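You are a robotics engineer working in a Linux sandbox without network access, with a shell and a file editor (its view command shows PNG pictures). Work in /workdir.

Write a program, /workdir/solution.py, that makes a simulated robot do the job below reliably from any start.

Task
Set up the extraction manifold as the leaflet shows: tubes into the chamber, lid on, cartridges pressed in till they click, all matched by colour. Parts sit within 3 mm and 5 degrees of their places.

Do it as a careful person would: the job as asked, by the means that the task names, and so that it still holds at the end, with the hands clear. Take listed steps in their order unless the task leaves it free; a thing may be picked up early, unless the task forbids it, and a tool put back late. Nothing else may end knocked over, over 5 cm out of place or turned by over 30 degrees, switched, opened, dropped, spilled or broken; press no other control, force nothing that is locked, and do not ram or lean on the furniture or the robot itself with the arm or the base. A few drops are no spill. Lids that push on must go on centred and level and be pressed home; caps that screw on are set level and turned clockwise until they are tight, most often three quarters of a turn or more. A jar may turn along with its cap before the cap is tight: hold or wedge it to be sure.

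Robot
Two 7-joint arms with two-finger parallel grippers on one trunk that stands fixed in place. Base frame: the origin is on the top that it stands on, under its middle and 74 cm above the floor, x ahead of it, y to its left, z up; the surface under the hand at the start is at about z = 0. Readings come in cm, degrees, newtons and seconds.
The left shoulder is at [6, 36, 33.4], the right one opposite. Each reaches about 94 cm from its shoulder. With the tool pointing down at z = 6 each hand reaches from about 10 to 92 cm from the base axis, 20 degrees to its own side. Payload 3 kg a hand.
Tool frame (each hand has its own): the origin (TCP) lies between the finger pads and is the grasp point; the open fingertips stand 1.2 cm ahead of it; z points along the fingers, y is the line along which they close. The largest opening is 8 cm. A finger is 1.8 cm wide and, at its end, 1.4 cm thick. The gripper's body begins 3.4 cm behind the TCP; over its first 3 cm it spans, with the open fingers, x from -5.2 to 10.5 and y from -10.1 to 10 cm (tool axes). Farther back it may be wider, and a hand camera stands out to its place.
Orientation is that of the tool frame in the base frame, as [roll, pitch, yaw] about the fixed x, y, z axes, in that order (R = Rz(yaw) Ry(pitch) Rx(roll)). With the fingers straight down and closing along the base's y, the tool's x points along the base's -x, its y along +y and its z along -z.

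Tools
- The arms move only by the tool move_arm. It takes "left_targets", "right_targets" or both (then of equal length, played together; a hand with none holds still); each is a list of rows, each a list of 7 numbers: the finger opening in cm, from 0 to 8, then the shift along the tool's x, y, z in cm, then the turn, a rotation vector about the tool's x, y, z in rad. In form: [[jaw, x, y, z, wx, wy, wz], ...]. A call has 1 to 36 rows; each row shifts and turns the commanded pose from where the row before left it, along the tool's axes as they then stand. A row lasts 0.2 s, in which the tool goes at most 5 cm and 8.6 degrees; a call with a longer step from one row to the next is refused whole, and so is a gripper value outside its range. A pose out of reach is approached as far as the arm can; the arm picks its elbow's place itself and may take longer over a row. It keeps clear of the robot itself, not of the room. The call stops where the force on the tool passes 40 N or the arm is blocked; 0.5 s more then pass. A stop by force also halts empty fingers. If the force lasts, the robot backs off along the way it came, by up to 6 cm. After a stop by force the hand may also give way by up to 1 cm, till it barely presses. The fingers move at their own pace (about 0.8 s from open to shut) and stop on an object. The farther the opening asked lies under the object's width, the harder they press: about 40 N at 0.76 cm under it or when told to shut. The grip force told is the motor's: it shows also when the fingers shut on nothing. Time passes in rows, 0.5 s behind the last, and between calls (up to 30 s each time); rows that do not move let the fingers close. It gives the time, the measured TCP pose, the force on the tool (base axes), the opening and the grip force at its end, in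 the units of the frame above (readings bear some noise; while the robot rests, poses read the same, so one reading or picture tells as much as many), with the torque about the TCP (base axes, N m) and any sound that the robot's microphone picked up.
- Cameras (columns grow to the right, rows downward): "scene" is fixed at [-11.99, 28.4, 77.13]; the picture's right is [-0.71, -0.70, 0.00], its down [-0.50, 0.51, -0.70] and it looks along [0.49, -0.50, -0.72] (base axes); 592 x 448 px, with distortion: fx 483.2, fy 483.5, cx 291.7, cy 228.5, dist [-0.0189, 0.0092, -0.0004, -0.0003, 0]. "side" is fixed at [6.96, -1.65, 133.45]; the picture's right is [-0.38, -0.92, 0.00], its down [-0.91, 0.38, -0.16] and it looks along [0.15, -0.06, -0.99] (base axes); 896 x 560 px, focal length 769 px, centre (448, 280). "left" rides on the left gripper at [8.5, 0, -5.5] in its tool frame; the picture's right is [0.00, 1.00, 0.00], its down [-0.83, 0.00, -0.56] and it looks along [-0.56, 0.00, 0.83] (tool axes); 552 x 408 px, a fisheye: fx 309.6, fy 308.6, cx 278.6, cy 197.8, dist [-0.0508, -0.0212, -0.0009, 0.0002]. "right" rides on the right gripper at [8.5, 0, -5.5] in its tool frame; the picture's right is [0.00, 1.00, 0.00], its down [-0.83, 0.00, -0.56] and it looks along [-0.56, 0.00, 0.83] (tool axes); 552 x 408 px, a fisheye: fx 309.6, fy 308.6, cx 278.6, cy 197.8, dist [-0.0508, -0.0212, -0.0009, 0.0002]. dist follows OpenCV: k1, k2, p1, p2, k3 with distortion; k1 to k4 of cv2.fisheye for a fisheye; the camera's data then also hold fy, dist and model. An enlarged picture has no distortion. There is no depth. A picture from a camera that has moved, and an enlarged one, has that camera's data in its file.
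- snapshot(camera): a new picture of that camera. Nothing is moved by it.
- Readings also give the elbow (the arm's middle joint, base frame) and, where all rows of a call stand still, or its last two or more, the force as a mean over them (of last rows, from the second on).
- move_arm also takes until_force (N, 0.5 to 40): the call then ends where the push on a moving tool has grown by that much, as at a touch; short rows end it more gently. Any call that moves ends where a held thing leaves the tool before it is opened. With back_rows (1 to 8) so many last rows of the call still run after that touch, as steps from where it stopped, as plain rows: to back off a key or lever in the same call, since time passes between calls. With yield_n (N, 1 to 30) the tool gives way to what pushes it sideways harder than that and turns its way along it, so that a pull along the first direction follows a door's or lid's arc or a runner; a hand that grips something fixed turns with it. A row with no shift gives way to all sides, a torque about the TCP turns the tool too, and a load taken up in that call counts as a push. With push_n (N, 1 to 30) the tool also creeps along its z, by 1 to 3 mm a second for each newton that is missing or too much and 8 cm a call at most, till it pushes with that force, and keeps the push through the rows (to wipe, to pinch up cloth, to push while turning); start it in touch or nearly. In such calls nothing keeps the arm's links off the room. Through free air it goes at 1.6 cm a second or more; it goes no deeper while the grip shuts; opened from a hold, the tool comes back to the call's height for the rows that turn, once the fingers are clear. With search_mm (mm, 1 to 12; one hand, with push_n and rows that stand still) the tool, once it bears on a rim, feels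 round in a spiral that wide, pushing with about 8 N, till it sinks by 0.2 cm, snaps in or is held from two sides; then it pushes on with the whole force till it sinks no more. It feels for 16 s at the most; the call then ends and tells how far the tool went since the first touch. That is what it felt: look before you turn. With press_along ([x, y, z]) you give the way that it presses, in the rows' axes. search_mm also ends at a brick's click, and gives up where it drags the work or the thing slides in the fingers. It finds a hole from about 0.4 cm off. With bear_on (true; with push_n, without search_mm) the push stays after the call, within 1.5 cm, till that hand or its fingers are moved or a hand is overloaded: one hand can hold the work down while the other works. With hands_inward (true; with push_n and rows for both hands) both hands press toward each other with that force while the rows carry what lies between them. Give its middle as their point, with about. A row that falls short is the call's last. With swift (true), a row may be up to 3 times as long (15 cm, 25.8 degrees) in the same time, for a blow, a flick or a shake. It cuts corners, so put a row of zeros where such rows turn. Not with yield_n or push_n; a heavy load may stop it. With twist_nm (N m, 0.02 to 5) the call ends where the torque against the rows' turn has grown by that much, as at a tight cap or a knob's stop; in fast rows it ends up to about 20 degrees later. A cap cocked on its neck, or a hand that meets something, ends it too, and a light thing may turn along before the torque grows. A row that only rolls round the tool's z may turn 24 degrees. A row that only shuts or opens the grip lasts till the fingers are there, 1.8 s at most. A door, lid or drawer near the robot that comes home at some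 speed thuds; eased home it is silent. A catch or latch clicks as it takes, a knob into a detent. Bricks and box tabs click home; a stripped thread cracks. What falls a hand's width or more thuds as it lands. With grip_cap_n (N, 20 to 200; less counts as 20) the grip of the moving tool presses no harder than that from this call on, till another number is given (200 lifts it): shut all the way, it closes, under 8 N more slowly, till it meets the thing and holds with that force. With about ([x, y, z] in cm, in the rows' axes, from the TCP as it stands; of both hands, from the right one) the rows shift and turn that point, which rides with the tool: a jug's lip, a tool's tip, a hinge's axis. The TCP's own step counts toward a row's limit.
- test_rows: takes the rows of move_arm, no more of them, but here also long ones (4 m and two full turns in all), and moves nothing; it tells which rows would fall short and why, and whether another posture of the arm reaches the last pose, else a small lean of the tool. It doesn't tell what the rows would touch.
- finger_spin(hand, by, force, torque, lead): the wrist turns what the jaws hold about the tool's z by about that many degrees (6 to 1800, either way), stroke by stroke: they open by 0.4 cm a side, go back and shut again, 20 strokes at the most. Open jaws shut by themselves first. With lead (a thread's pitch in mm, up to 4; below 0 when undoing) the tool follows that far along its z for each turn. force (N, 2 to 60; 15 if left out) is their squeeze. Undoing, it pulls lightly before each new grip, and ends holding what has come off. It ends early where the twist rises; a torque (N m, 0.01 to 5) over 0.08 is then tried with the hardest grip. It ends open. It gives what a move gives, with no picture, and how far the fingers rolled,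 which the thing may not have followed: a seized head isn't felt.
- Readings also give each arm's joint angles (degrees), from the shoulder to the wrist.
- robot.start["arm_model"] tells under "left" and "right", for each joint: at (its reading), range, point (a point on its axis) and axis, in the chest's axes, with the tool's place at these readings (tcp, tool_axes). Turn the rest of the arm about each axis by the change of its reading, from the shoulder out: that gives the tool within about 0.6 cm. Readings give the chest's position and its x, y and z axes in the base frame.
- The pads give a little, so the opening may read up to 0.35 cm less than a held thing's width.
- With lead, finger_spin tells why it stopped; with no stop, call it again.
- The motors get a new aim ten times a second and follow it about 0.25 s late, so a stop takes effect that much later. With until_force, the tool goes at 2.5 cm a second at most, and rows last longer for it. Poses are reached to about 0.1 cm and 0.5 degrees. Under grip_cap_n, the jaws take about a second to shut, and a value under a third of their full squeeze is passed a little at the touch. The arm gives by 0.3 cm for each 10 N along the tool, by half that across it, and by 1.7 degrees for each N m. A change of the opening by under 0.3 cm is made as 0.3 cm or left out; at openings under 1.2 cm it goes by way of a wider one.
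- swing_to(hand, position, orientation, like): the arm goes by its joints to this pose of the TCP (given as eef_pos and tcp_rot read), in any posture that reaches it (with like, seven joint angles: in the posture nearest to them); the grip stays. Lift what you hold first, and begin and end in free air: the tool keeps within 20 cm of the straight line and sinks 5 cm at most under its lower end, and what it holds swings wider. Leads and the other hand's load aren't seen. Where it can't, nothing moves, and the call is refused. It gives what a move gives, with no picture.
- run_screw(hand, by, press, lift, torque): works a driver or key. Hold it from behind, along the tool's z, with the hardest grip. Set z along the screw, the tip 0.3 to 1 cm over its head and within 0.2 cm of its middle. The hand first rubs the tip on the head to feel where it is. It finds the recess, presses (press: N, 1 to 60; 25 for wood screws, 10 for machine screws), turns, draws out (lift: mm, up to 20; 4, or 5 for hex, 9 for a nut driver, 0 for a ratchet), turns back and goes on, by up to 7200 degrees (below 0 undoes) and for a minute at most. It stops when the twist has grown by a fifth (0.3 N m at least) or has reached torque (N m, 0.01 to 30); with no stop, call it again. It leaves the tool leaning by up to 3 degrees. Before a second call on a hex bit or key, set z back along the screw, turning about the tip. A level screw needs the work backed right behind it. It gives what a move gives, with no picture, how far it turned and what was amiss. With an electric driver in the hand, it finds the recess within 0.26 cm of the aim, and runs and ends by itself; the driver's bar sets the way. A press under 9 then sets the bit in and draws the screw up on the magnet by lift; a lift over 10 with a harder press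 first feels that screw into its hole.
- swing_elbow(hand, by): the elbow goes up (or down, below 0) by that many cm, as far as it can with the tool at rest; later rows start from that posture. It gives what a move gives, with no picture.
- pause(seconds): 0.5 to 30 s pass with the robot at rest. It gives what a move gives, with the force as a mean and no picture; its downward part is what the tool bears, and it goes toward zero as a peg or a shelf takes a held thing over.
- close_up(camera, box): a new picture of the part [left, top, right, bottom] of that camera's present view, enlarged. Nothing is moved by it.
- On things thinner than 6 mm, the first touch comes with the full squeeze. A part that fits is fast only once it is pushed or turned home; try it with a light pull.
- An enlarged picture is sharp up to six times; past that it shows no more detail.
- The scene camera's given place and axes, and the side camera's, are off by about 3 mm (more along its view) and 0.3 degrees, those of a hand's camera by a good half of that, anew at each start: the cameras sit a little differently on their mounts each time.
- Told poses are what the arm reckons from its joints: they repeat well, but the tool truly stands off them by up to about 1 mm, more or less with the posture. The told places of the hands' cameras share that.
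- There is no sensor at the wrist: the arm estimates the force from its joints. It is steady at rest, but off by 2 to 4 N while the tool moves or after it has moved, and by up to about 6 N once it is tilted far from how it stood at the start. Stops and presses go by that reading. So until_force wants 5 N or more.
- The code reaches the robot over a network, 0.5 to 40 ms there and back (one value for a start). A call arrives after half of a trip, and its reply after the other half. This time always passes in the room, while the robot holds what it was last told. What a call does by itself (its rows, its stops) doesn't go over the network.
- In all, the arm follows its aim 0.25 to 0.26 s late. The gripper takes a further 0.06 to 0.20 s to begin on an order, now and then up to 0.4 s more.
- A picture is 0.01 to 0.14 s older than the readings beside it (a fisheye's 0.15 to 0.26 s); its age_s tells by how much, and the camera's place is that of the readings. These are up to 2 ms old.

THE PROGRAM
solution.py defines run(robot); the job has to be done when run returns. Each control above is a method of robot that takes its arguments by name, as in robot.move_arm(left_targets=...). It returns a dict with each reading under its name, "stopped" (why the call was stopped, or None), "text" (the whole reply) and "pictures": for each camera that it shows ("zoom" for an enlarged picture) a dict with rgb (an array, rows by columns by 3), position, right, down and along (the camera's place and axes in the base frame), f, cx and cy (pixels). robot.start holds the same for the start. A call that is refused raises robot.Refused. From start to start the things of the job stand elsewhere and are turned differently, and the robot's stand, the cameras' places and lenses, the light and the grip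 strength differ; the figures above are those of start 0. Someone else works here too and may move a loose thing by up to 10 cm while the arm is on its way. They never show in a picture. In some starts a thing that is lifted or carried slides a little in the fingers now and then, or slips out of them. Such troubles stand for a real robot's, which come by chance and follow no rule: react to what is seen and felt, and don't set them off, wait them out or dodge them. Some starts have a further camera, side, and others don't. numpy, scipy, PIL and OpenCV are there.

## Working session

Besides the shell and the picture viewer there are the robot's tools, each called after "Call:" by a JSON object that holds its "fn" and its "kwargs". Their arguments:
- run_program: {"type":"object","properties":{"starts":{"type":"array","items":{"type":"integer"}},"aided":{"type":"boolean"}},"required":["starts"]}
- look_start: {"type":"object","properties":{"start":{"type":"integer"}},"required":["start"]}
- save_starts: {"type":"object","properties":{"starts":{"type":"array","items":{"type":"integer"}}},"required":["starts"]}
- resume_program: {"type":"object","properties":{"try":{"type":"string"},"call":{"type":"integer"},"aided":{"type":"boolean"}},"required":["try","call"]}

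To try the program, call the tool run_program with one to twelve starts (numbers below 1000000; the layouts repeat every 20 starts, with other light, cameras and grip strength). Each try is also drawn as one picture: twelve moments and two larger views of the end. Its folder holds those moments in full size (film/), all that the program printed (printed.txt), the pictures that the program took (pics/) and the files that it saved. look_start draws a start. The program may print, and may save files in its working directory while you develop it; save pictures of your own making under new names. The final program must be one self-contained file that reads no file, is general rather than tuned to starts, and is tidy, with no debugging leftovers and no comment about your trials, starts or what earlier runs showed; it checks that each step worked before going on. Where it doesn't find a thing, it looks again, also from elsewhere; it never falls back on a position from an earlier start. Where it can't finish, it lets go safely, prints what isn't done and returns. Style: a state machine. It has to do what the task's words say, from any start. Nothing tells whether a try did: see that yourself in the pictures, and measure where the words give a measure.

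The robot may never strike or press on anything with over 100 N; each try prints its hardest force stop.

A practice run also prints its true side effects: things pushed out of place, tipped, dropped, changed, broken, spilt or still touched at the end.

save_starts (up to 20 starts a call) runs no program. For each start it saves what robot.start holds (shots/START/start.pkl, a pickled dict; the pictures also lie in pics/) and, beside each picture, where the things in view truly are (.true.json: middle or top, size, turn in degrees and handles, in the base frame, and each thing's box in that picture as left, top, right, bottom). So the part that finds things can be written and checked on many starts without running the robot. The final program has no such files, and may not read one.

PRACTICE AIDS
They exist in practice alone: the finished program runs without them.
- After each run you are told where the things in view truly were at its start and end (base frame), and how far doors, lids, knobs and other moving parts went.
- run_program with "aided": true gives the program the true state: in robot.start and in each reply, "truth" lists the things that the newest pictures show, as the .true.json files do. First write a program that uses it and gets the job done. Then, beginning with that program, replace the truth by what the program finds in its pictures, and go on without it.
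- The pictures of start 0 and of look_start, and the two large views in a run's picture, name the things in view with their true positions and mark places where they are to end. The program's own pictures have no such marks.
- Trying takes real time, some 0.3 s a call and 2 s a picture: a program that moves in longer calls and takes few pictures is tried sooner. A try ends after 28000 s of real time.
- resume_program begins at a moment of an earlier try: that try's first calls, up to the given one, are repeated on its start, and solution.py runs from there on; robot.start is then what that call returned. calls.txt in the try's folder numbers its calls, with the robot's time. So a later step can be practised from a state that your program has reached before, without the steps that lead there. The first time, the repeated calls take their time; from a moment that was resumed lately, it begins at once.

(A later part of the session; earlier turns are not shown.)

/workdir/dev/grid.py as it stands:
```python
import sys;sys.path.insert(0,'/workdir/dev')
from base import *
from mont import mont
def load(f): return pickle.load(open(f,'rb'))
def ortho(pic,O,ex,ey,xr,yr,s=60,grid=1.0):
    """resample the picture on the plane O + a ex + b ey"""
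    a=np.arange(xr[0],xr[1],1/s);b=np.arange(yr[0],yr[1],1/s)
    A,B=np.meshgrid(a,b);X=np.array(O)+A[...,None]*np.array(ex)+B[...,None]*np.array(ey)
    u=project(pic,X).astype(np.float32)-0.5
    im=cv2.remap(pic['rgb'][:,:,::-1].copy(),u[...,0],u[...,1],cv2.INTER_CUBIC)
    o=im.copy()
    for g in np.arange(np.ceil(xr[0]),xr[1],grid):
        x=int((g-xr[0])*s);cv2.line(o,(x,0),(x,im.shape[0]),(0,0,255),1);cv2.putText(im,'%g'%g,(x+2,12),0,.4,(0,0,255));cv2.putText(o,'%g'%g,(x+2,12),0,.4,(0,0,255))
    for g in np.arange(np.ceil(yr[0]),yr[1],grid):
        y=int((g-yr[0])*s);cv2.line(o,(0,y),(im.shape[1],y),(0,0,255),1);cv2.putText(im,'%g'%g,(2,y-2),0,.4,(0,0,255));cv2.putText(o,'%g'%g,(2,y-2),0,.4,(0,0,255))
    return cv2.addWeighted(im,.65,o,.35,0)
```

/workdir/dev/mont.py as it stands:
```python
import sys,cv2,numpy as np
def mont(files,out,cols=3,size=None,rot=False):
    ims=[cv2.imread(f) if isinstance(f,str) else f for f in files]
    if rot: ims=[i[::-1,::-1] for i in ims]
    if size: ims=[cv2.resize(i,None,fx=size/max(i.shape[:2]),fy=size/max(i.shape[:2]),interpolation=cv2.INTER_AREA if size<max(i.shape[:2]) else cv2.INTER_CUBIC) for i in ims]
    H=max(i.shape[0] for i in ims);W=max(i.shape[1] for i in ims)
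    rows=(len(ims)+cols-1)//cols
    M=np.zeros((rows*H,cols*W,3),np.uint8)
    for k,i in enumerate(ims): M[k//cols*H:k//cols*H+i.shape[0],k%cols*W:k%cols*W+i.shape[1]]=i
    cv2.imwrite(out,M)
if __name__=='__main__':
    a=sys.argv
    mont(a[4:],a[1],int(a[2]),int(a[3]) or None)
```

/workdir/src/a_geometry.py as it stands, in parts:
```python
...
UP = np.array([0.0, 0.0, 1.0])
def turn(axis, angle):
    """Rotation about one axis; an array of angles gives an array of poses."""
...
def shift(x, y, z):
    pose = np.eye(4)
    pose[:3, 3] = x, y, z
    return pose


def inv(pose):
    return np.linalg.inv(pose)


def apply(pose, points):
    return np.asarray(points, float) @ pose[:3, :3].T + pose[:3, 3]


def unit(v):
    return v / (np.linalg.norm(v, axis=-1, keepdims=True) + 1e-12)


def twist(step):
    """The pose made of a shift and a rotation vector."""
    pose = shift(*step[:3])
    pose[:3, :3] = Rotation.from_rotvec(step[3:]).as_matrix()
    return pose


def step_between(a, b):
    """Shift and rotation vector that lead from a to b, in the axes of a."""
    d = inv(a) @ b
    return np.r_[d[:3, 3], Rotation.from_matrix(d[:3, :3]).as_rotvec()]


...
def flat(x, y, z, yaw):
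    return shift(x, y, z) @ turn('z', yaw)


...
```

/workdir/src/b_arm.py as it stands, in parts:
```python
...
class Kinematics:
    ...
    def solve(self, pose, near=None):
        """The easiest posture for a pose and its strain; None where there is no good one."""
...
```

View /tmp/m.png

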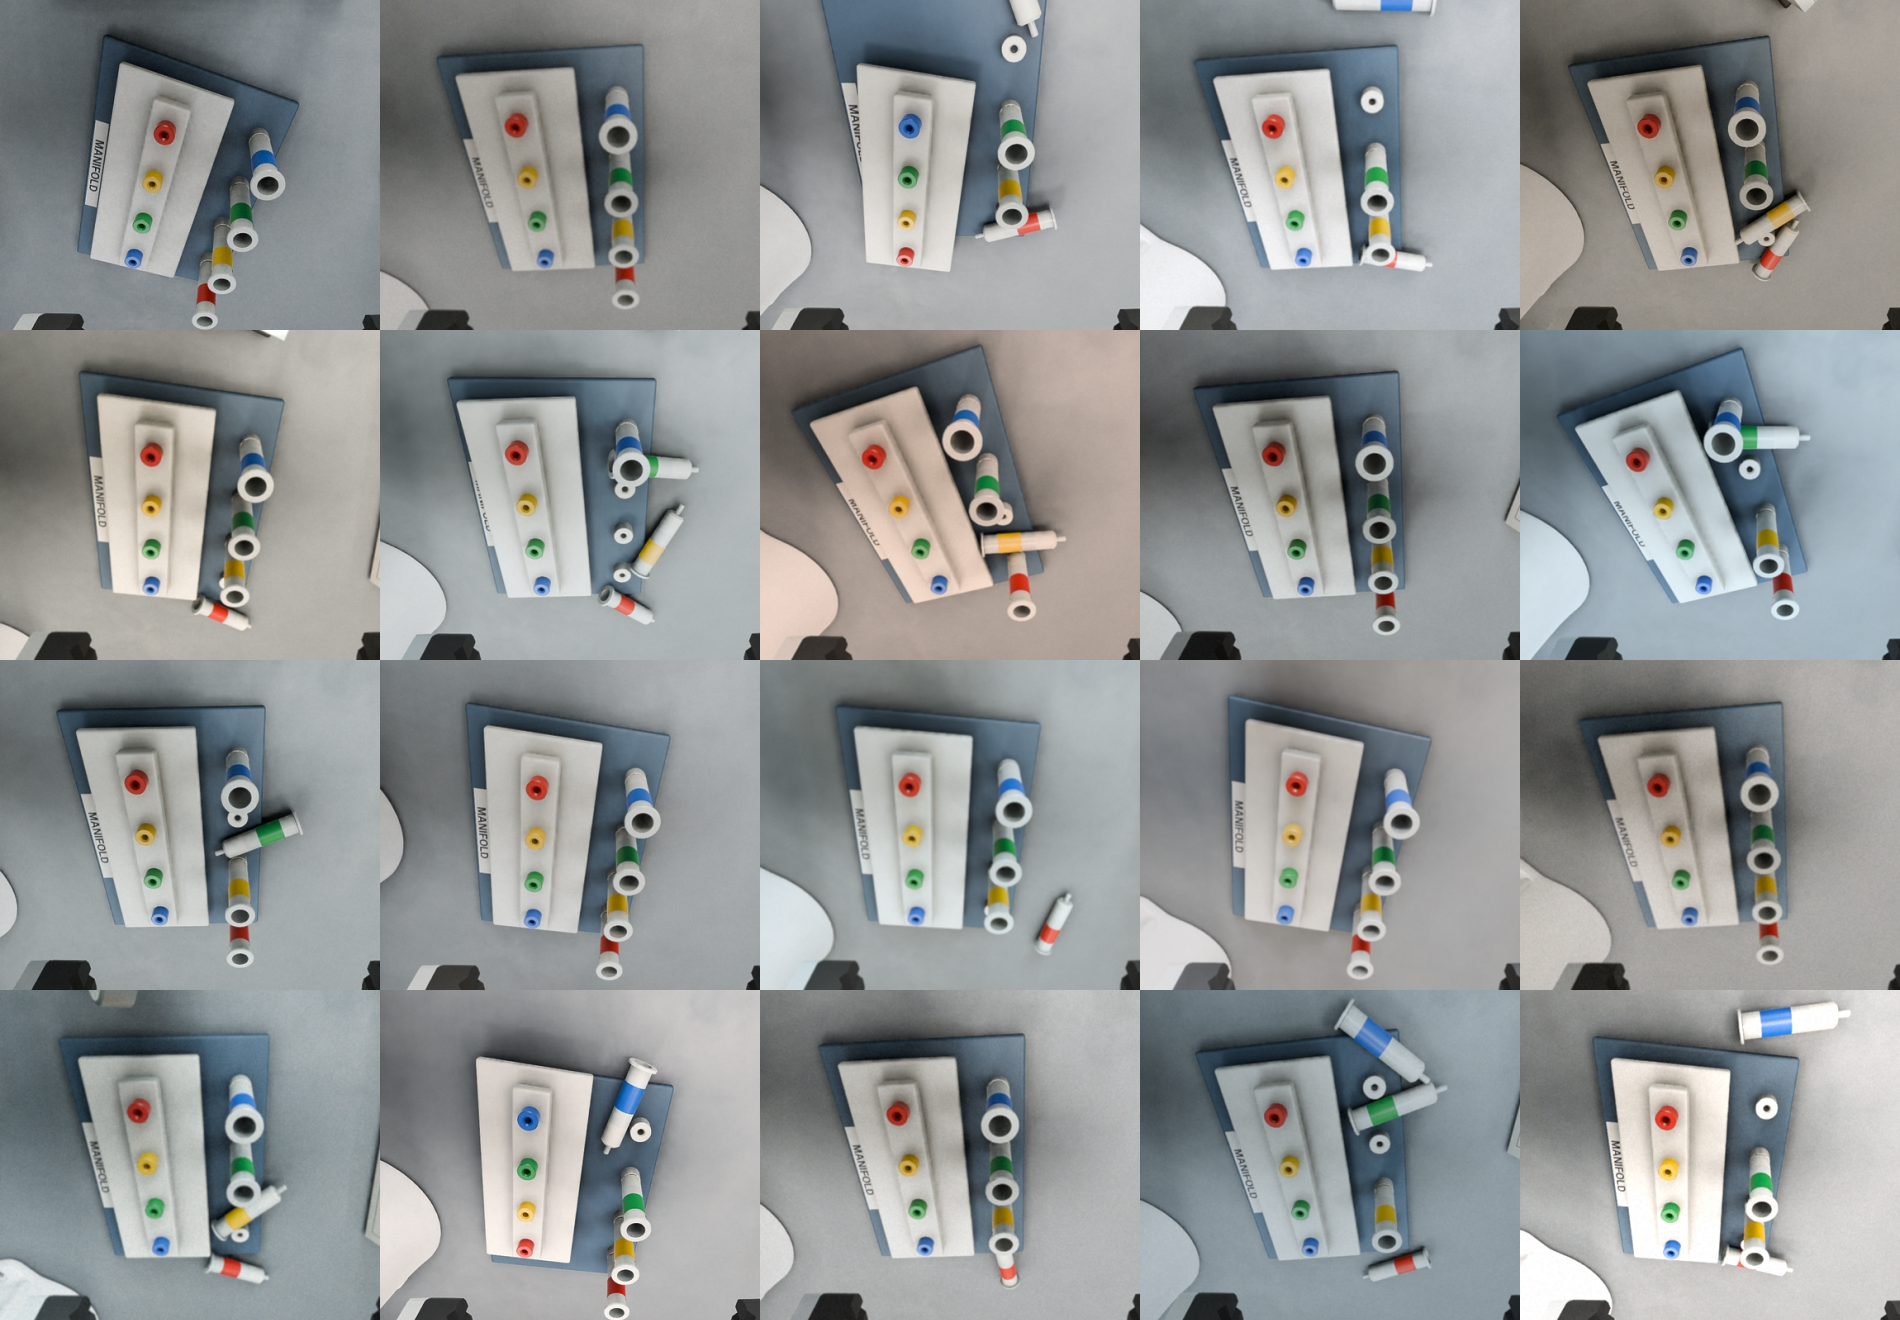

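```bash
cd /workdir && ls runs/007_start8/*.pkl runs/008_start1/*.pkl | xargs -n1 basename | tr '\n' ' '; python - <<'E'
import sys;sys.path.insert(0,'dev')
from grid import *
import cv2,glob
print(cv2.__version__, hasattr(cv2,'SIFT_create'))
import scipy;print(scipy.__version__,np.__version__,sys.version)
ims=[load(f'data/{s}/{n}.pkl')['pic']['rgb'][:,:,::-1] for s in (1,7,18,19) for n in('far','fbr','fal','fbl')]
mont(ims,'/tmp/m.png',8,240)
E
```

```text
cart0.pkl cart1.pkl cart2.pkl cart3.pkl cartpre0.pkl cartpre1.pkl cartpre2.pkl cartpre3.pkl lidgrip.pkl lidover.pkl lidpre.pkl tube0.pkl tube1.pkl tube3.pkl tubepre0.pkl tubepre1.pkl tubepre3.pkl cart0.pkl cart1.pkl cart2.pkl cart3.pkl cartin0.pkl cartin1.pkl cartin2.pkl cartin3.pkl cartpre0.pkl cartpre1.pkl cartpre2.pkl cartpre3.pkl final.pkl lidgrip.pkl lidhover.pkl lidon.pkl lidover.pkl lidpre.pkl 4.12.0 True
1.16.1 2.3.5 3.13.15 (main, Aug  5 2026, 12:25:43) [GCC 15.3.0]
```

View /tmp/m.png

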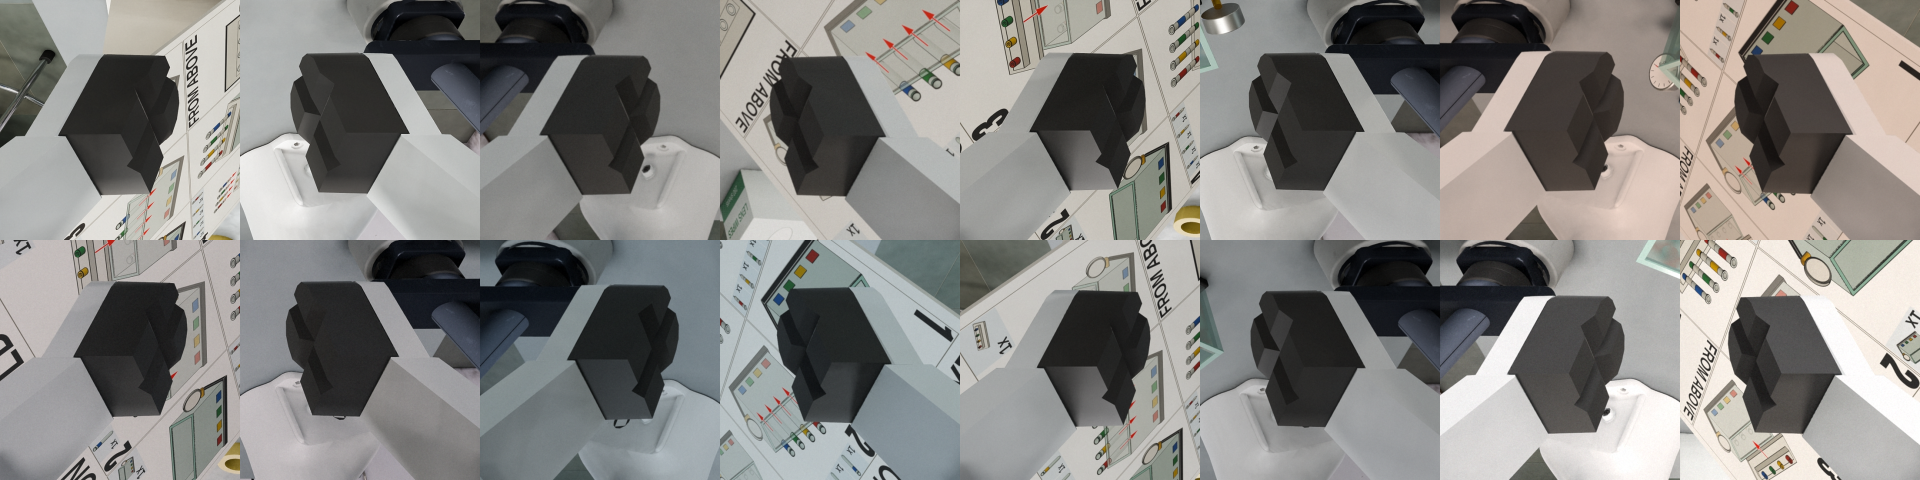

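```bash
cd /workdir && cat > src/c_solids.py <<'E'


# --------------------------------------------------------------------------- solids

class Solid:
    """A box, or with a radius a cylinder along its z."""

    def __init__(self, pose, half, radius=0.0):
        self.pose, self.back, self.half, self.radius = pose, inv(pose), np.array(half), radius
        self.extent = self.half + [radius, radius, 0]

    def moved(self, pose):
        return Solid(pose @ self.pose, self.half, self.radius)

    def own_distance(self, local):
        q = np.abs(local) - self.half
        across = (np.hypot(np.maximum(q[..., 0], 0), np.maximum(q[..., 1], 0))
                  + np.minimum(np.maximum(q[..., 0], q[..., 1]), 0) - self.radius)
        return (np.hypot(np.maximum(across, 0), np.maximum(q[..., 2], 0))
                + np.minimum(np.maximum(across, q[..., 2]), 0))

    def distance(self, points):
        return self.own_distance(apply(self.back, points))

    def hides(self, eye, points, margin=0.0):
        """Which of the points lie behind this solid, seen from the eye."""
        origin = apply(self.back, eye)
        ray = apply(self.back, points) - origin + 1e-9
        ends = (np.array([-1, 1])[:, None, None] * (self.extent + margin) - origin) / ray
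        enter, leave = np.maximum(ends.min(0).max(1), 0), np.minimum(ends.max(0).min(1), 1)
        hit = enter < leave
        if self.radius and hit.any():
            nearest = -(ray[:, :2] @ origin[:2]) / (ray[:, :2] ** 2).sum(1)
            spot = origin[:2] + np.clip(nearest, enter, leave)[:, None] * ray[:, :2]
            hit &= np.hypot(*spot.T) < self.radius + margin
        return hit

    def skin(self, spacing):
        """Points all over the surface."""
        axes = [np.linspace(-e, e, int(np.ceil(2 * e / spacing)) + 1) for e in self.extent]
        grid = np.stack(np.meshgrid(*axes), -1).reshape(-1, 3)
        grid = grid[np.isclose(np.abs(grid), self.extent).any(1)]
        if self.radius:
            grid[:, :2] /= np.maximum(1, np.hypot(*grid[:, :2].T) / self.radius)[:, None]
        return apply(self.pose, grid)


def box(x, y, z):
    """A box by its spans along the three axes."""
    spans = np.array([x, y, z], float)
    return Solid(shift(*spans.mean(1)), np.ptp(spans, axis=1) / 2)


def cylinder(radius, low, high, x=0.0, y=0.0):
    return Solid(shift(x, y, (low + high) / 2), (0, 0, (high - low) / 2), radius)


def placed(solids, pose):
    return [solid.moved(pose) for solid in solids]


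def clearance(points, solids, enough=3.0):
    """The least distance from the points to the solids, as far as it is under 'enough'."""
    points = points.reshape(-1, 3)
    low, high = points.min(0), points.max(0)
    for solid in solids:
        span = np.abs(solid.pose[:3, :3]) @ solid.extent + max(enough, 0)
        middle = solid.pose[:3, 3]
        if (middle - span < high).all() and (middle + span > low).all():
            enough = min(enough, solid.distance(points).min())
    return enough


def finger_solids(opening):
    solids = []
    for side in (1, -1):
        finger = shift(0, side * opening / 2, 0) @ turn('z', 90 - 90 * side)
        slope = shift(0, 1.42, -0.3) @ turn('x', 30)
        solids += placed([box((-0.9, 0.9), (0, 1.42), (-0.55, 1.2)),
                          box((-1.0, 1.0), (-0.8, 0), (-3.4, 0)).moved(slope)], finger)
    return solids


PALM = [box((-2.5, 2.5), (-10.1, 10.1), (-11.5, -3.4)),
        box((-5.3, -2.4), (-1.8, 1.8), (-8.6, -4.2)),
        box((2.4, 10.7), (-1.8, 1.8), (-9.6, -4.1)),
        cylinder(4.8, -24, -11.5),
        box((-3, 3), (0, 9.2), (-15.5, -11.5))]
PALM_SKIN = np.vstack([solid.skin(1.5) for solid in PALM])


def hand_skin(opening):
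    return np.vstack([PALM_SKIN] + [solid.skin(0.5) for solid in finger_solids(opening)])
E
cat > src/d_pictures.py <<'E'


# --------------------------------------------------------------------------- pictures

COLOURS = ('blue', 'green', 'yellow', 'red')
TINTS = {'blue': (-0.3, -0.7, 1.0), 'green': (-0.7, 1.0, -0.3), 'yellow': (0.5, 0.5, -1.0),
         'red': (1.0, -0.7, -0.3), 'mint': (-2.0, 2.0, 0.0), 'light': (0.5, 0.5, 0.5),
         'dark': (-0.5, -0.5, -0.5), 'slate': (-1.2, -0.4, 0.8), 'any': (0.6, 0.6, 0.6)}
HUES = {'blue': (208, 250), 'green': (105, 165), 'yellow': (34, 62), 'red': (345, 378)}


def edges(points, tangents, outward, tint):
    """Points of an outline; the tint is stronger on their inner side, 'any' on either."""
    columns = np.broadcast_arrays(points, tangents, outward, np.array(TINTS[tint]))
    return np.c_[np.hstack(columns), np.full(len(points), tint == 'any')]


def line(a, b, outward, tint, count=8):
    along_it = ((np.arange(count) + 0.5) / count)[:, None]
    return edges(a + along_it * np.subtract(b, a), np.subtract(b, a), outward, tint)


def arc(centre, radius, tint, outward=(1, 0), middle=0.0, half=np.pi, count=24):
    """Part of a level circle; outward is given as (away from the centre, up)."""
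    count = int(round(count * half / np.pi))
    angles = middle + half * (2 * np.arange(count) + 1 - count) / max(count, 1)
    spokes = np.stack([np.cos(angles), np.sin(angles), 0 * angles], 1)
    return edges(centre + radius * spokes, np.cross(UP, spokes),
                 outward[0] * spokes + outward[1] * UP, tint)


def frame(x, y, z, tint, outward=1, count=14):
    """A level rectangle by its half sizes."""
    corners = np.array([[x, y, z], [-x, y, z], [-x, -y, z], [x, -y, z]])
    return np.vstack([line(a, b, outward * (a + b) * [1, 1, 0], tint, count)
                      for a, b in zip(corners, np.roll(corners, 1, 0))])


class Barrel:
    """The lines that an upright cylinder shows to an eye."""

    def __init__(self, eye, radius, x=0.0):
        self.radius, self.foot = radius, np.array([x, 0.0, 0.0])
        self.facing = np.arctan2(eye[1], eye[0] - x)
        self.half = np.arccos(min(1.0, radius / (np.hypot(eye[0] - x, eye[1]) + 1e-9)))

    def sides(self, low, high, tint, count=6):
        spokes = [np.array([np.cos(a), np.sin(a), 0]) for a in
                  (self.facing - self.half, self.facing + self.half)]
        return np.vstack([line(self.foot + self.radius * s + low * UP,
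                               self.foot + self.radius * s + high * UP, s, tint,
                               count * (self.half > 0.3)) for s in spokes])

    def front(self, z, up, tint):
        return arc(self.foot + z * UP, self.radius, tint, (0, up), self.facing, 0.85 * self.half)

    def rear(self, z, up, tint):
        return arc(self.foot + z * UP, self.radius, tint, (0, up), self.facing + np.pi,
                   np.pi - 1.1 * self.half)


class Picture:
    """An enlarged, white-balanced picture with the camera's pose and what blocks its view."""

    def __init__(self, data, pose, gains, blockers=()):
        self.rgb = data['rgb'].astype(np.float32) * np.float32(gains)
        self.pose, self.back, self.eye = pose, inv(pose), pose[:3, 3]
        self.focal, self.centre = data['f'], np.array([data['cx'], data['cy']]) - 0.5
        self.blockers = list(blockers)

    def project(self, points):
        local = apply(self.back, points)
        return self.centre + self.focal * local[..., :2] / np.maximum(local[..., 2:], 1e-3)

    def rays(self, pixels):
        local = np.c_[(pixels - self.centre) / self.focal, np.ones(len(pixels))]
        return unit(local @ self.pose[:3, :3].T)

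    def on_level(self, pixels, height):
        rays = self.rays(pixels)
        return self.eye + rays * (height - self.eye[2]) / np.minimum(rays[:, 2:], -1e-3)

    def shows(self, points, solids=()):
        pixels = self.project(points)
        shown = ((pixels > 4) & (pixels < np.array(self.rgb.shape[1::-1]) - 5)).all(1)
        for solid in [*self.blockers, *solids]:
            if shown.any():
                shown[shown] = ~solid.hides(self.eye, points[shown], 0.04)
        return shown

    def colour_at(self, points):
        pixels = self.project(points).astype(np.float32)
        return cv2.remap(self.rgb, pixels[..., 0], pixels[..., 1], cv2.INTER_LINEAR,
                         borderMode=cv2.BORDER_REPLICATE)

    def patches(self, colour):
        """The middles of the patches of one colour."""
        hue, saturation, value = cv2.split(cv2.cvtColor(
            cv2.GaussianBlur(self.rgb, (0, 0), 1.0), cv2.COLOR_RGB2HSV))
        first, last = HUES[colour]
        chroma = saturation * value * ((hue - first) % 360 < last - first)
        found = []
        for least in (25, 45, 70):
            mask = ((chroma > least) & (saturation > least / 200)).astype(np.uint8)
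            _, _, stats, middles = cv2.connectedComponentsWithStats(mask)
            area = stats[1:, cv2.CC_STAT_AREA] / self.focal ** 2
            found.append(middles[1:][(area > 1e-4) & (area < 0.1)])
        return np.vstack(found)

    def trace(self, thing, pose, solids):
        """The visible points of a thing's outline, the direction across it, and its tints."""
        rows = thing.outline(apply(inv(pose), self.eye))
        points = apply(pose, rows[:, :3])
        across = unit(np.cross(points - self.eye, rows[:, 3:6] @ pose[:3, :3].T))
        across *= np.sign((across * (rows[:, 6:9] @ pose[:3, :3].T)).sum(1))[:, None]
        shown = self.shows(points, solids)
        return points[shown], across[shown], rows[shown, 9:12], rows[shown, 12] > 0

    def profiles(self, trace, offsets):
        points, across, tints, _ = trace
        colours = self.colour_at(points[:, None] + offsets[..., None] * across[:, None])
        return (colours * tints[:, None]).sum(-1)

    def match(self, trace, reach):
        """Offsets from an outline to the best edges, their strength, and cm to a pixel."""
        grain = np.linalg.norm(trace[0] - self.eye, axis=1) / self.focal
        steps = np.linspace(-1, 1, 25)
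        reach = np.maximum(reach, 5 * grain)
        fall = -4 * gaussian_filter1d(self.profiles(trace, reach[:, None] * steps), 1.6, order=1,
                                      mode='nearest')
        fall = np.where(trace[3][:, None], np.abs(fall), fall)
        peaks = (fall[:, 1:-1] >= fall[:, :-2]) & (fall[:, 1:-1] >= fall[:, 2:])
        best = 1 + np.argmax(peaks * fall[:, 1:-1] * (1 - 0.6 * steps[1:-1] ** 2), 1)
        before, peak, after = (fall[np.arange(len(best)), best + i] for i in (-1, 0, 1))
        between = np.clip((before - after) / np.minimum(before - 2 * peak + after, -1e-6), -1, 1)
        strength = np.clip((peak * peaks.any(1) - 4) / 14, 0, 1)
        return reach * (steps[best] + between / 24), strength, reach, grain


def contrast(thing, pose, pictures):
    """A quick measure of how well a thing at this pose agrees with the pictures' colours."""
    total = 0.0
    for picture in pictures:
        trace = picture.trace(thing, pose, ())
        if len(trace[0]):
            inner, outer = picture.profiles(trace, np.array([[-0.22, 0.22]])).T
            step = np.where(trace[3], 0.5 * np.abs(inner - outer), inner - outer)
            total += (np.clip(step / 40, -1, 1) - 0.1).sum()
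    return total


def fit(thing, guess, pictures, slack, solids=(), reach=0.5):
    """Lays a thing's outline on the edges in the pictures.

    The slack tells how far off the guess may be, along and about its own axes. Gives the
    pose, the share of the visible outline that lies on edges, and that number of points.
    """
    prior = np.diag(1 / np.r_[slack[:3], np.radians(slack[3:])] ** 2)
    pose, hits, count = guess, 0.0, 0
    for span in reach * np.array([1, 0.7, 0.4, 0.2, 0.1, 0.05]):
        found = []
        for picture in pictures:
            trace = picture.trace(thing, pose, solids)
            if len(trace[0]):
                found.append(np.column_stack([*trace[:2], *picture.match(trace, span)]))
        if not found:
            return guess, 0.0, 0.0
        found = np.vstack(found)
        points, across = apply(inv(pose), found[:, :3]), found[:, 3:6] @ pose[:3, :3]
        offset, strength, width, grain = found[:, 6:].T
        slope = np.c_[across, np.cross(points, across)]
        drift, step = step_between(guess, pose), np.zeros(6)
        for softness in (0.6, 0.4, 0.25, 0.25):
            miss = (offset - slope @ step) / (softness * width)
            weight = strength / (1 + miss ** 2) ** 2 / (0.3 * width + 0.01) ** 2
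            step = np.linalg.solve(slope.T * weight @ slope + prior,
                                   slope.T * weight @ offset - prior @ drift)
        pose = pose @ twist(step)
        hits = (strength / (1 + ((offset - slope @ step) / (1.2 * grain + 0.02)) ** 4)).sum()
        count = len(offset)
    return pose, hits / count, hits
E
cat > src/e_things.py <<'E'


# --------------------------------------------------------------------------- the things

PLACES = {'red': -6.0, 'yellow': -2.0, 'green': 2.0, 'blue': 6.0}


class Pads:
    """The open finger pads as their own camera should see them."""

    def __init__(self, mount):
        rows = []
        for side in (1, -1):
            for a, b, outward in (((-0.88, 4.05, -0.52), (-0.88, 4.75, -0.52), (-1, 0, 0)),
                                  ((-0.88, 4.0, -0.48), (-0.88, 4.0, 0.05), (0, -1, 0)),
                                  ((0.88, 4.1, 0.99), (0.88, 4.75, 0.99), (0, 0, 1)),
                                  ((0.88, 4.955, -0.4), (0.88, 4.955, 0.75), (0, 1, 0)),
                                  ((-0.8, 4.82, -0.52), (0.7, 4.82, -0.52), (0, 1, 0))):
                a, b, outward = np.array([a, b, outward]) * [1, side, 1]
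                rows.append(line(apply(inv(mount), a), apply(inv(mount), b),
                                 outward @ mount[:3, :3], 'dark', 12))
        self.rows = np.vstack(rows)

    def outline(self, eye):
        return self.rows


class Thing:
    """Something on the bench: its pose once it is found, its outline and its solids."""
    solids = ()
    opaque = True

    def __init__(self, name, colour=None):
        self.name, self.colour, self.pose = name, colour, None

    def body(self):
        return [] if self.pose is None else placed(self.solids, self.pose)


class Chamber(Thing):
    RACK, RIM = 4.62, 9.6
    opaque = False
    solids = [box((-9, 9), (3.5, 4), (0, RIM)), box((-9, 9), (-4, -3.5), (0, RIM)),
              box((8.5, 9), (-4, 4), (0, RIM)), box((-9, -8.5), (-4, 4), (0, RIM)),
              box((-9.4, 9.4), (-4.4, 4.4), (0, 1)), box((9, 13), (-2.4, 2.4), (3, 9))]

    def outline(self, eye):
        rows = [frame(9, 4, self.RIM, 'mint'), frame(8.5, 3.5, self.RIM, 'mint', -1)]
        for colour, x in PLACES.items():
            rows += [arc((x, 0, self.RACK), 1.485, colour),
                     arc((x, 0, self.RACK), 1.0, colour, (-1, 0), count=12)]
        return np.vstack(rows)


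class Lid(Thing):
    PLATE, BAR, PORT = 1.4, 2.6, 3.6
    solids = ([box((-9, 9), (-4, 4), (0, PLATE)), box((-8, 8), (-1.3, 1.3), (PLATE, BAR))]
              + [cylinder(0.7, 2.6, 3.6, x) for x in PLACES.values()])

    def outline(self, eye):
        rows = [frame(9, 4, self.PLATE, 'any', count=6)]
        for colour, x in PLACES.items():
            port = Barrel(eye, 0.7, x)
            rows += [port.rear(self.PORT, 1, colour), port.front(self.BAR, -1, colour),
                     port.sides(self.BAR, self.PORT, colour, 3)]
        return np.vstack(rows)


class Tube(Thing):
    """Its frame is at its mouth, with z out of it."""
    LENGTH, RADIUS, BAND = 7.5, 0.8, (-2.45, -0.8)
    opaque = False
    solids = [cylinder(RADIUS, -LENGTH, 0)]

    def outline(self, eye):
        band, glass = Barrel(eye, 0.81), Barrel(eye, self.RADIUS)
        low, high = self.BAND
        return np.vstack([band.sides(low, high, self.colour, 8),
                          (band.front if eye[2] > low else band.rear)(low, -1, self.colour),
                          (band.rear if eye[2] > high else band.front)(high, 1, self.colour),
                          arc((0, 0, 0), self.RADIUS, 'any', count=12),
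                          glass.sides(0.8 - self.LENGTH, low, 'any', 5)])


class Cartridge(Thing):
    """Its frame is at its mouth, with z out of it."""
    LENGTH, RADIUS, BAND, BODY = 7.3, 0.8, (-3.6, -1.5), -6.4
    FLANGE = cylinder(1.05, -0.2, 0)
    solids = [FLANGE, cylinder(RADIUS, BODY, 0), cylinder(0.25, -LENGTH, BODY)]

    def outline(self, eye):
        band, body, flange = Barrel(eye, 0.81), Barrel(eye, 0.78), Barrel(eye, 1.05)
        low, high = self.BAND
        rows = np.vstack([band.sides(low, high, self.colour, 8),
                          band.front(low, -1, self.colour), band.front(high, 1, self.colour),
                          body.sides(self.BODY, low, 'any'),
                          (body.front if eye[2] > self.BODY else body.rear)(self.BODY, -1, 'any')])
        rows = [rows[~self.FLANGE.hides(eye, rows[:, :3], 0.05)],
                (flange.rear if eye[2] > 0 else flange.front)(0, 1, 'any')]
        if eye[2] > 0.3 * np.hypot(*eye[:2]):
            rows += [arc((0, 0, 0), 0.625, 'dark', count=16), flange.front(-0.2, -1, 'any')]
        return np.vstack(rows)
E
cat > dev/lib.py <<'E'
import glob,pickle,sys,os
sys.path.insert(0,'/workdir/dev')
for _f in sorted(glob.glob('/workdir/src/*.py')): exec(compile(open(_f).read(),_f,'exec'))
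from mont import mont
np.set_printoptions(precision=3,suppress=True,linewidth=170)
def load(f): return pickle.load(open(f,'rb'))
MOUNT=shift(8.5,0,-5.5)@turn('y',-34.2)@turn('z',90)
def draw(p,items,scale=1,crop=None):
    im=np.clip(p.rgb[:,:,::-1],0,255).astype(np.uint8)
    im=cv2.resize(im,None,fx=scale,fy=scale,interpolation=cv2.INTER_CUBIC);U=[]
    for thing,pose in items:
        t=p.trace(thing,pose,())
        if not len(t[0]):continue
        u=(p.project(t[0])+.5)*scale;U.append(u)
        for a in u: cv2.circle(im,(int(a[0]*4-2),int(a[1]*4-2)),4,(255,0,255),-1,cv2.LINE_AA,2)
    if crop and U:
        U=np.vstack(U);c=(U.min(0)+U.max(0))/2;r=np.ptp(U,axis=0).max()/2*1.3+10
        im=cv2.resize(cv2.getRectSubPix(im,(int(2*r),int(2*r)),tuple(c)),(crop,crop),interpolation=cv2.INTER_CUBIC)
    return im
def tool_of(read,h):
    T=shift(*read[h+'_eef_pos']);T[:3,:3]=Rotation.from_euler('xyz',read[h+'_tcp_rot'],degrees=True).as_matrix();return T
E
python - <<'E'
import sys;sys.path.insert(0,'/workdir/dev')
from lib import *
for s in range(0,20,3):
    st=load(f'/workdir/shots/{s}/start.pkl')
    for h in('left','right'):
        p=st['pictures'][h];C=shift(*p['position']);C[:3,:3]=np.stack([p['right'],p['down'],p['along']],1)
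        d=step_between(MOUNT,inv(tool_of(st,h))@C);print(s,h,d[:3],np.degrees(d[3:]))
cal={}
for s in range(20):
  for h in 'lr':
    P=[Picture(load(f'/workdir/data/{s}/f{k}{h}.pkl')['pic'],np.eye(4),1) for k in 'ab']
    T,q,n=fit(Pads(MOUNT),np.eye(4),P,(.17,.17,.17,.17,.17,.17),reach=.35)
    d=step_between(np.eye(4),inv(T));print(s,h,d[:3],np.degrees(d[3:]),round(q,2),round(n))
    cal[s,h]=MOUNT@inv(T)
    if s in(1,8,13):
        x=load(f'/workdir/dev/cal{s}.pkl');x=x[7:13] if h=='r' else x[13:19];print('   BA ',x)
        B=MOUNT@twist(np.r_[x[:3],np.radians(x[3:])])
        for X in([0,0,0],[0,0,6],[0,0,15]):print('      ',apply(cal[s,h]@inv(B),X)-X)
pickle.dump(cal,open('/workdir/dev/mounts.pkl','wb'))
E
```

```text
0 left [ 0.05  -0.053  0.061] [ 0.008 -0.099  0.035]
0 right [ 0.075 -0.041 -0.1  ] [ 0.013 -0.059 -0.001]
3 left [ 0.04  -0.08   0.048] [-0.116 -0.054 -0.006]
3 right [-0.01  -0.049 -0.106] [-0.062 -0.029 -0.006]
6 left [ 0.02  -0.067  0.027] [-0.095  0.062  0.041]
6 right [-0.035 -0.029 -0.135] [-0.08   0.046  0.067]
9 left [-0.03  -0.02   0.083] [-0.091 -0.075  0.018]
9 right [0.02  0.075 0.015] [-0.091 -0.053 -0.042]
12 left [-0.005  0.012  0.087] [ 0.047 -0.067  0.029]
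12 right [ 0.08   0.028 -0.005] [ 0.02  -0.035 -0.017]
15 left [-0.02  -0.02   0.047] [ 0.009  0.073 -0.053]
15 right [-0.065  0.078 -0.008] [-0.083  0.044 -0.06 ]
18 left [ 0.01  -0.05   0.021] [-0.03  -0.003 -0.177]
18 right [-0.03  -0.039 -0.032] [ 0.001 -0.052 -0.148]
0 l [ 0.08  -0.081  0.27 ] [ 0.055 -0.006 -0.112] 0.93 112
0 r [0.123 0.101 0.081] [-0.016  0.007 -0.029] 0.97 116
1 l [ 0.097 -0.055  0.232] [ 0.026 -0.012 -0.128] 0.97 117
   BA  [ 0.1   -0.063  0.185  0.031 -0.184  0.06 ]
       [-0.034  0.038  0.034]
       [-0.035  0.042  0.034]
       [-0.035  0.047  0.034]
1 r [ 0.098 -0.006  0.27 ] [0.038 0.064 0.151] 0.94 113
   BA  [ 0.112 -0.075  0.23  -0.29   0.041  0.105]
       [-0.048 -0.014  0.042]
       [-0.014 -0.009  0.042]
       [ 0.037 -0.002  0.042]
2 l [ 0.147 -0.164  0.002] [ 0.038  0.011 -0.095] 0.96 116
2 r [ 0.032 -0.064  0.13 ] [0.037 0.025 0.09 ] 0.97 116
3 l [ 0.078 -0.184 -0.245] [ 0.013 -0.058 -0.198] 0.91 109
3 r [-0.027 -0.168 -0.06 ] [0.033 0.028 0.112] 0.97 117
4 l [-0.1   -0.15  -0.109] [ 0.03  -0.01  -0.051] 0.96 116
4 r [-0.088  0.091 -0.028] [-0.012 -0.025  0.029] 0.98 117
5 l [0.119 0.13  0.01 ] [-0.029  0.031 -0.042] 0.96 115
5 r [ 0.011 -0.038  0.035] [0.019 0.008 0.072] 0.98 117
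6 l [-0.071 -0.046  0.005] [0.014 0.042 0.133] 0.96 115
6 r [ 0.173 -0.047  0.243] [0.044 0.063 0.1  ] 0.93 112
7 l [0.021 0.011 0.259] [ 0.028 -0.073 -0.229] 0.96 115
7 r [ 0.058 -0.055  0.066] [0.03  0.008 0.044] 0.95 114
8 l [0.028 0.018 0.017] [-0.002  0.033  0.005] 0.97 116
   BA  [ 0.05  -0.032 -0.006 -0.212 -0.027  0.034]
       [-0.034 -0.01   0.022]
       [-0.012 -0.007  0.022]
       [ 0.021 -0.001  0.022]
8 r [-0.042  0.079  0.135] [-0.007  0.021  0.15 ] 0.96 116
   BA  [-0.002  0.088  0.112  0.045 -0.159  0.185]
       [-0.011 -0.009  0.016]
       [-0.016  0.005  0.016]
       [-0.024  0.025  0.016]
9 l [-0.03  -0.099 -0.09 ] [ 0.017 -0.064 -0.195] 0.95 114
9 r [ 0.037  0.082 -0.019] [-0.011  0.058  0.182] 0.96 115
10 l [0.016 0.138 0.15 ] [-0.009  0.034 -0.001] 0.95 114
10 r [-0.073  0.008  0.034] [ 0.005 -0.008  0.114] 0.93 111
11 l [-0.106 -0.064 -0.042] [ 0.008 -0.003  0.016] 0.97 117
11 r [-0.01  -0.032 -0.152] [-0.001 -0.001 -0.033] 0.88 106
12 l [-0.102  0.082 -0.166] [-0.027 -0.006  0.044] 0.95 114
12 r [-0.069 -0.05  -0.145] [-0.001  0.029  0.149] 0.96 116
13 l [0.003 0.05  0.021] [-0.009 -0.006 -0.035] 0.98 117
   BA  [ 0.052  0.054  0.024 -0.01  -0.165 -0.006]
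       [ 0.005 -0.021 -0.   ]
       [ 0.005 -0.009 -0.   ]
       [ 0.006  0.009 -0.   ]
13 r [-0.036 -0.247 -0.171] [0.031 0.016 0.092] 0.92 110
   BA  [-0.022 -0.262 -0.182 -0.152 -0.106  0.001]
       [-0.001 -0.     0.029]
       [0.018 0.016 0.029]
       [0.047 0.04  0.029]
14 l [-0.293  0.022 -0.077] [-0.018 -0.1   -0.126] 0.97 116
14 r [ 0.044 -0.021 -0.085] [0.    0.084 0.232] 0.97 116
15 l [-0.18   0.026  0.353] [ 0.028 -0.029 -0.039] 0.97 116
15 r [-0.053 -0.012  0.045] [0.01  0.014 0.097] 0.93 112
16 l [ 0.128 -0.105 -0.159] [ 0.005  0.008 -0.103] 0.94 113
16 r [ 0.107 -0.11   0.017] [0.03  0.04  0.081] 0.97 117
17 l [-0.221  0.04  -0.074] [-0.011 -0.024 -0.004] 0.98 117
17 r [-0.195 -0.116 -0.008] [ 0.02  -0.012  0.107] 0.97 117
18 l [-0.144  0.031 -0.049] [-0.016 -0.116 -0.257] 0.97 116
18 r [ 0.071  0.117 -0.048] [-0.016  0.011  0.056] 0.98 117
19 l [ 0.071 -0.1    0.082] [ 0.031  0.02  -0.034] 0.97 116
19 r [-0.004 -0.035 -0.009] [ 0.017 -0.01   0.022] 0.97 116
```

```bash
cd /workdir && cat >> dev/lib.py <<'E'
_M=load('/workdir/dev/mounts.pkl')
def gains_of(s,h):
    return 140/np.median(np.vstack([load(f'/workdir/data/{s}/z{h}{k}.pkl')['pic']['rgb'].reshape(-1,3)[::7] for k in range(3)]),0)
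_G={}
def pic(s,n):
    d=load(f'/workdir/data/{s}/{n}.pkl');h=d['hand'][0]
    if (s,h) not in _G:_G[s,h]=gains_of(s,h)
    return Picture(d['pic'],d['tool']@_M[s,h],_G[s,h],placed(finger_solids(d['jaw']),d['tool']))
def truth(s):
    T={}
    for n in('zr0','zr1','zr2','zl0','zl1','zl2','t0'):
        t=load(f'/workdir/data/{s}/{n}.pkl')['truth']
        for k in set(x['name'] for x in t):
            v=[x for x in t if x['name']==k]
            if len(v)>len(T.get(k,[])):T[k]=v
    return T
E
python - <<'E'
import sys;sys.path.insert(0,'/workdir/dev')
from lib import *
import time
for s in (0,7,9,19):
    print(s,[np.median(load(f'/workdir/data/{s}/{n}.pkl')['pic']['rgb'].reshape(-1,3),0).astype(int).tolist() for n in('zl0','zl1','zl2','t0','t1','t2','zr0','zr1','zr2')])
sift=cv2.SIFT_create(1500)
def meet(a,u,b,v):
    n=np.cross(u,v);d=b-a;nn=(n*n).sum(1)+1e-12
    s=(np.cross(d,v)*n).sum(1)/nn
    return a+s[:,None]*u,np.abs(n@d)/np.sqrt(nn)
for s in range(20):
    t0=time.time()
    P=[pic(s,f'z{h}{k}') for h in'rl' for k in range(3)]
    F=[sift.detectAndCompute(np.clip(p.rgb.mean(2),0,255).astype(np.uint8),None) for p in P]
    X=[]
    for (p,(k,d)),(q,(l,e)) in itertools.combinations(zip(P,F),2):
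        if d is None or e is None or np.linalg.norm(p.eye-q.eye)<3:continue
        m=cv2.BFMatcher(crossCheck=True).match(d,e)
        x,g=meet(p.eye,p.rays(np.array([k[i.queryIdx].pt for i in m])),q.eye,q.rays(np.array([l[i.trainIdx].pt for i in m])))
        X.append(x[(g<.12)&(x[:,2]>1)&(x[:,2]<27)])
    X=np.vstack(X);best=(0,)
    for yaw in np.arange(-45,45.1,1):
        d=(X@turn('z',yaw)[:3,0])-X[:,2]/np.tan(np.radians(62))
        c=(np.abs(d[:,None]-d)<.4).sum(1);i=c.argmax()
        if c[i]>best[0]:best=(c[i],yaw,d[i],np.abs(d-d[i])<.4)
    L=truth(s)['manifold leaflet'][0];Y=apply(inv(flat(*L['centre'][:2],0,L['yaw']+90)),X[best[3]])
    a=np.linalg.lstsq(np.c_[np.ones(len(Y)),Y[:,1:]],Y[:,0],rcond=None)[0]
    print(s,len(X),best[0],best[1]-L['yaw']-90,a,np.percentile(Y[:,1],[0,2,98,100]),Y[:,2].max().round(1),round(time.time()-t0,1))
E
```

```text
0 [[141, 148, 151], [134, 141, 144], [138, 145, 148], [131, 138, 141], [135, 142, 145], [134, 141, 144], [150, 158, 161], [151, 160, 164], [172, 177, 181]]
7 [[161, 148, 139], [167, 152, 141], [167, 153, 143], [173, 158, 149], [160, 146, 138], [162, 148, 139], [146, 147, 145], [161, 162, 158], [166, 167, 165]]
9 [[162, 179, 190], [158, 176, 186], [154, 170, 178], [161, 177, 187], [169, 186, 197], [161, 178, 188], [149, 150, 151], [144, 146, 147], [148, 149, 151]]
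19 [[206, 205, 202], [196, 195, 190], [182, 181, 178], [204, 202, 200], [187, 186, 184], [185, 184, 181], [146, 149, 149], [140, 142, 141], [147, 151, 152]]
0 145 90 0.0 [-9.862  0.005  0.566] [-20.358 -17.802  16.726  19.197] 16.8 0.7
1 84 40 0.0 [-9.717 -0.004  0.564] [-19.021 -18.838  15.853  16.316] 11.9 0.5
2 274 182 0.0 [-10.03    0.      0.577] [-19.607 -19.382  19.123  19.485] 15.9 0.7
3 298 174 0.0 [-10.109  -0.      0.583] [-19.446 -18.865  15.596  19.989] 14.9 0.7
4 256 140 1.0 [-9.901 -0.011  0.573] [-18.869 -16.278  19.555  20.464] 17.5 0.8
5 195 105 0.0 [-9.982 -0.004  0.562] [-19.126 -18.859  18.909  19.411] 14.5 0.7
6 108 61 0.0 [-9.815  0.002  0.57 ] [-19.711 -18.794  17.858  19.199] 14.6 0.7
7 272 172 0.0 [-9.397 -0.003  0.556] [-18.718 -17.728  19.637  19.879] 17.3 0.7
8 186 113 0.0 [-9.961 -0.006  0.566] [-19.346 -19.282  19.477  19.786] 14.8 0.7
9 98 55 0.0 [-9.921  0.001  0.573] [-18.153 -16.704  19.845  19.848] 14.1 0.7
10 95 29 0.0 [-10.24   -0.001   0.604] [-18.2   -18.2    16.198  17.015] 8.5 0.6
11 142 92 0.0 [-10.05    0.001   0.586] [-11.687  -6.495  19.192  19.684] 15.5 0.6
12 164 98 1.0 [-9.943 -0.016  0.563] [-19.514 -18.695  15.889  18.97 ] 12.3 0.7
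13 112 58 1.0 [-9.745 -0.001  0.56 ] [-20.315 -18.846  12.977  15.632] 12.2 0.7
14 331 237 0.0 [-9.76  -0.001  0.572] [-19.373 -19.246  19.261  20.725] 15.3 0.7
15 150 37 1.0 [-9.876 -0.01   0.558] [-18.585 -17.208  15.838  16.18 ] 18.4 0.8
16 304 235 1.0 [-10.015  -0.01    0.575] [-18.943 -18.68   19.246  19.732] 17.6 0.7
17 279 193 0.0 [-9.972  0.004  0.581] [-19.685 -18.972  19.484  19.812] 14.7 0.7
18 335 194 0.0 [-9.774 -0.001  0.567] [-18.797 -17.565  19.306  20.093] 18.8 0.7
19 216 121 0.0 [-9.737  0.003  0.529] [-19.429 -19.374  15.41   19.19 ] 16.4 0.7
```

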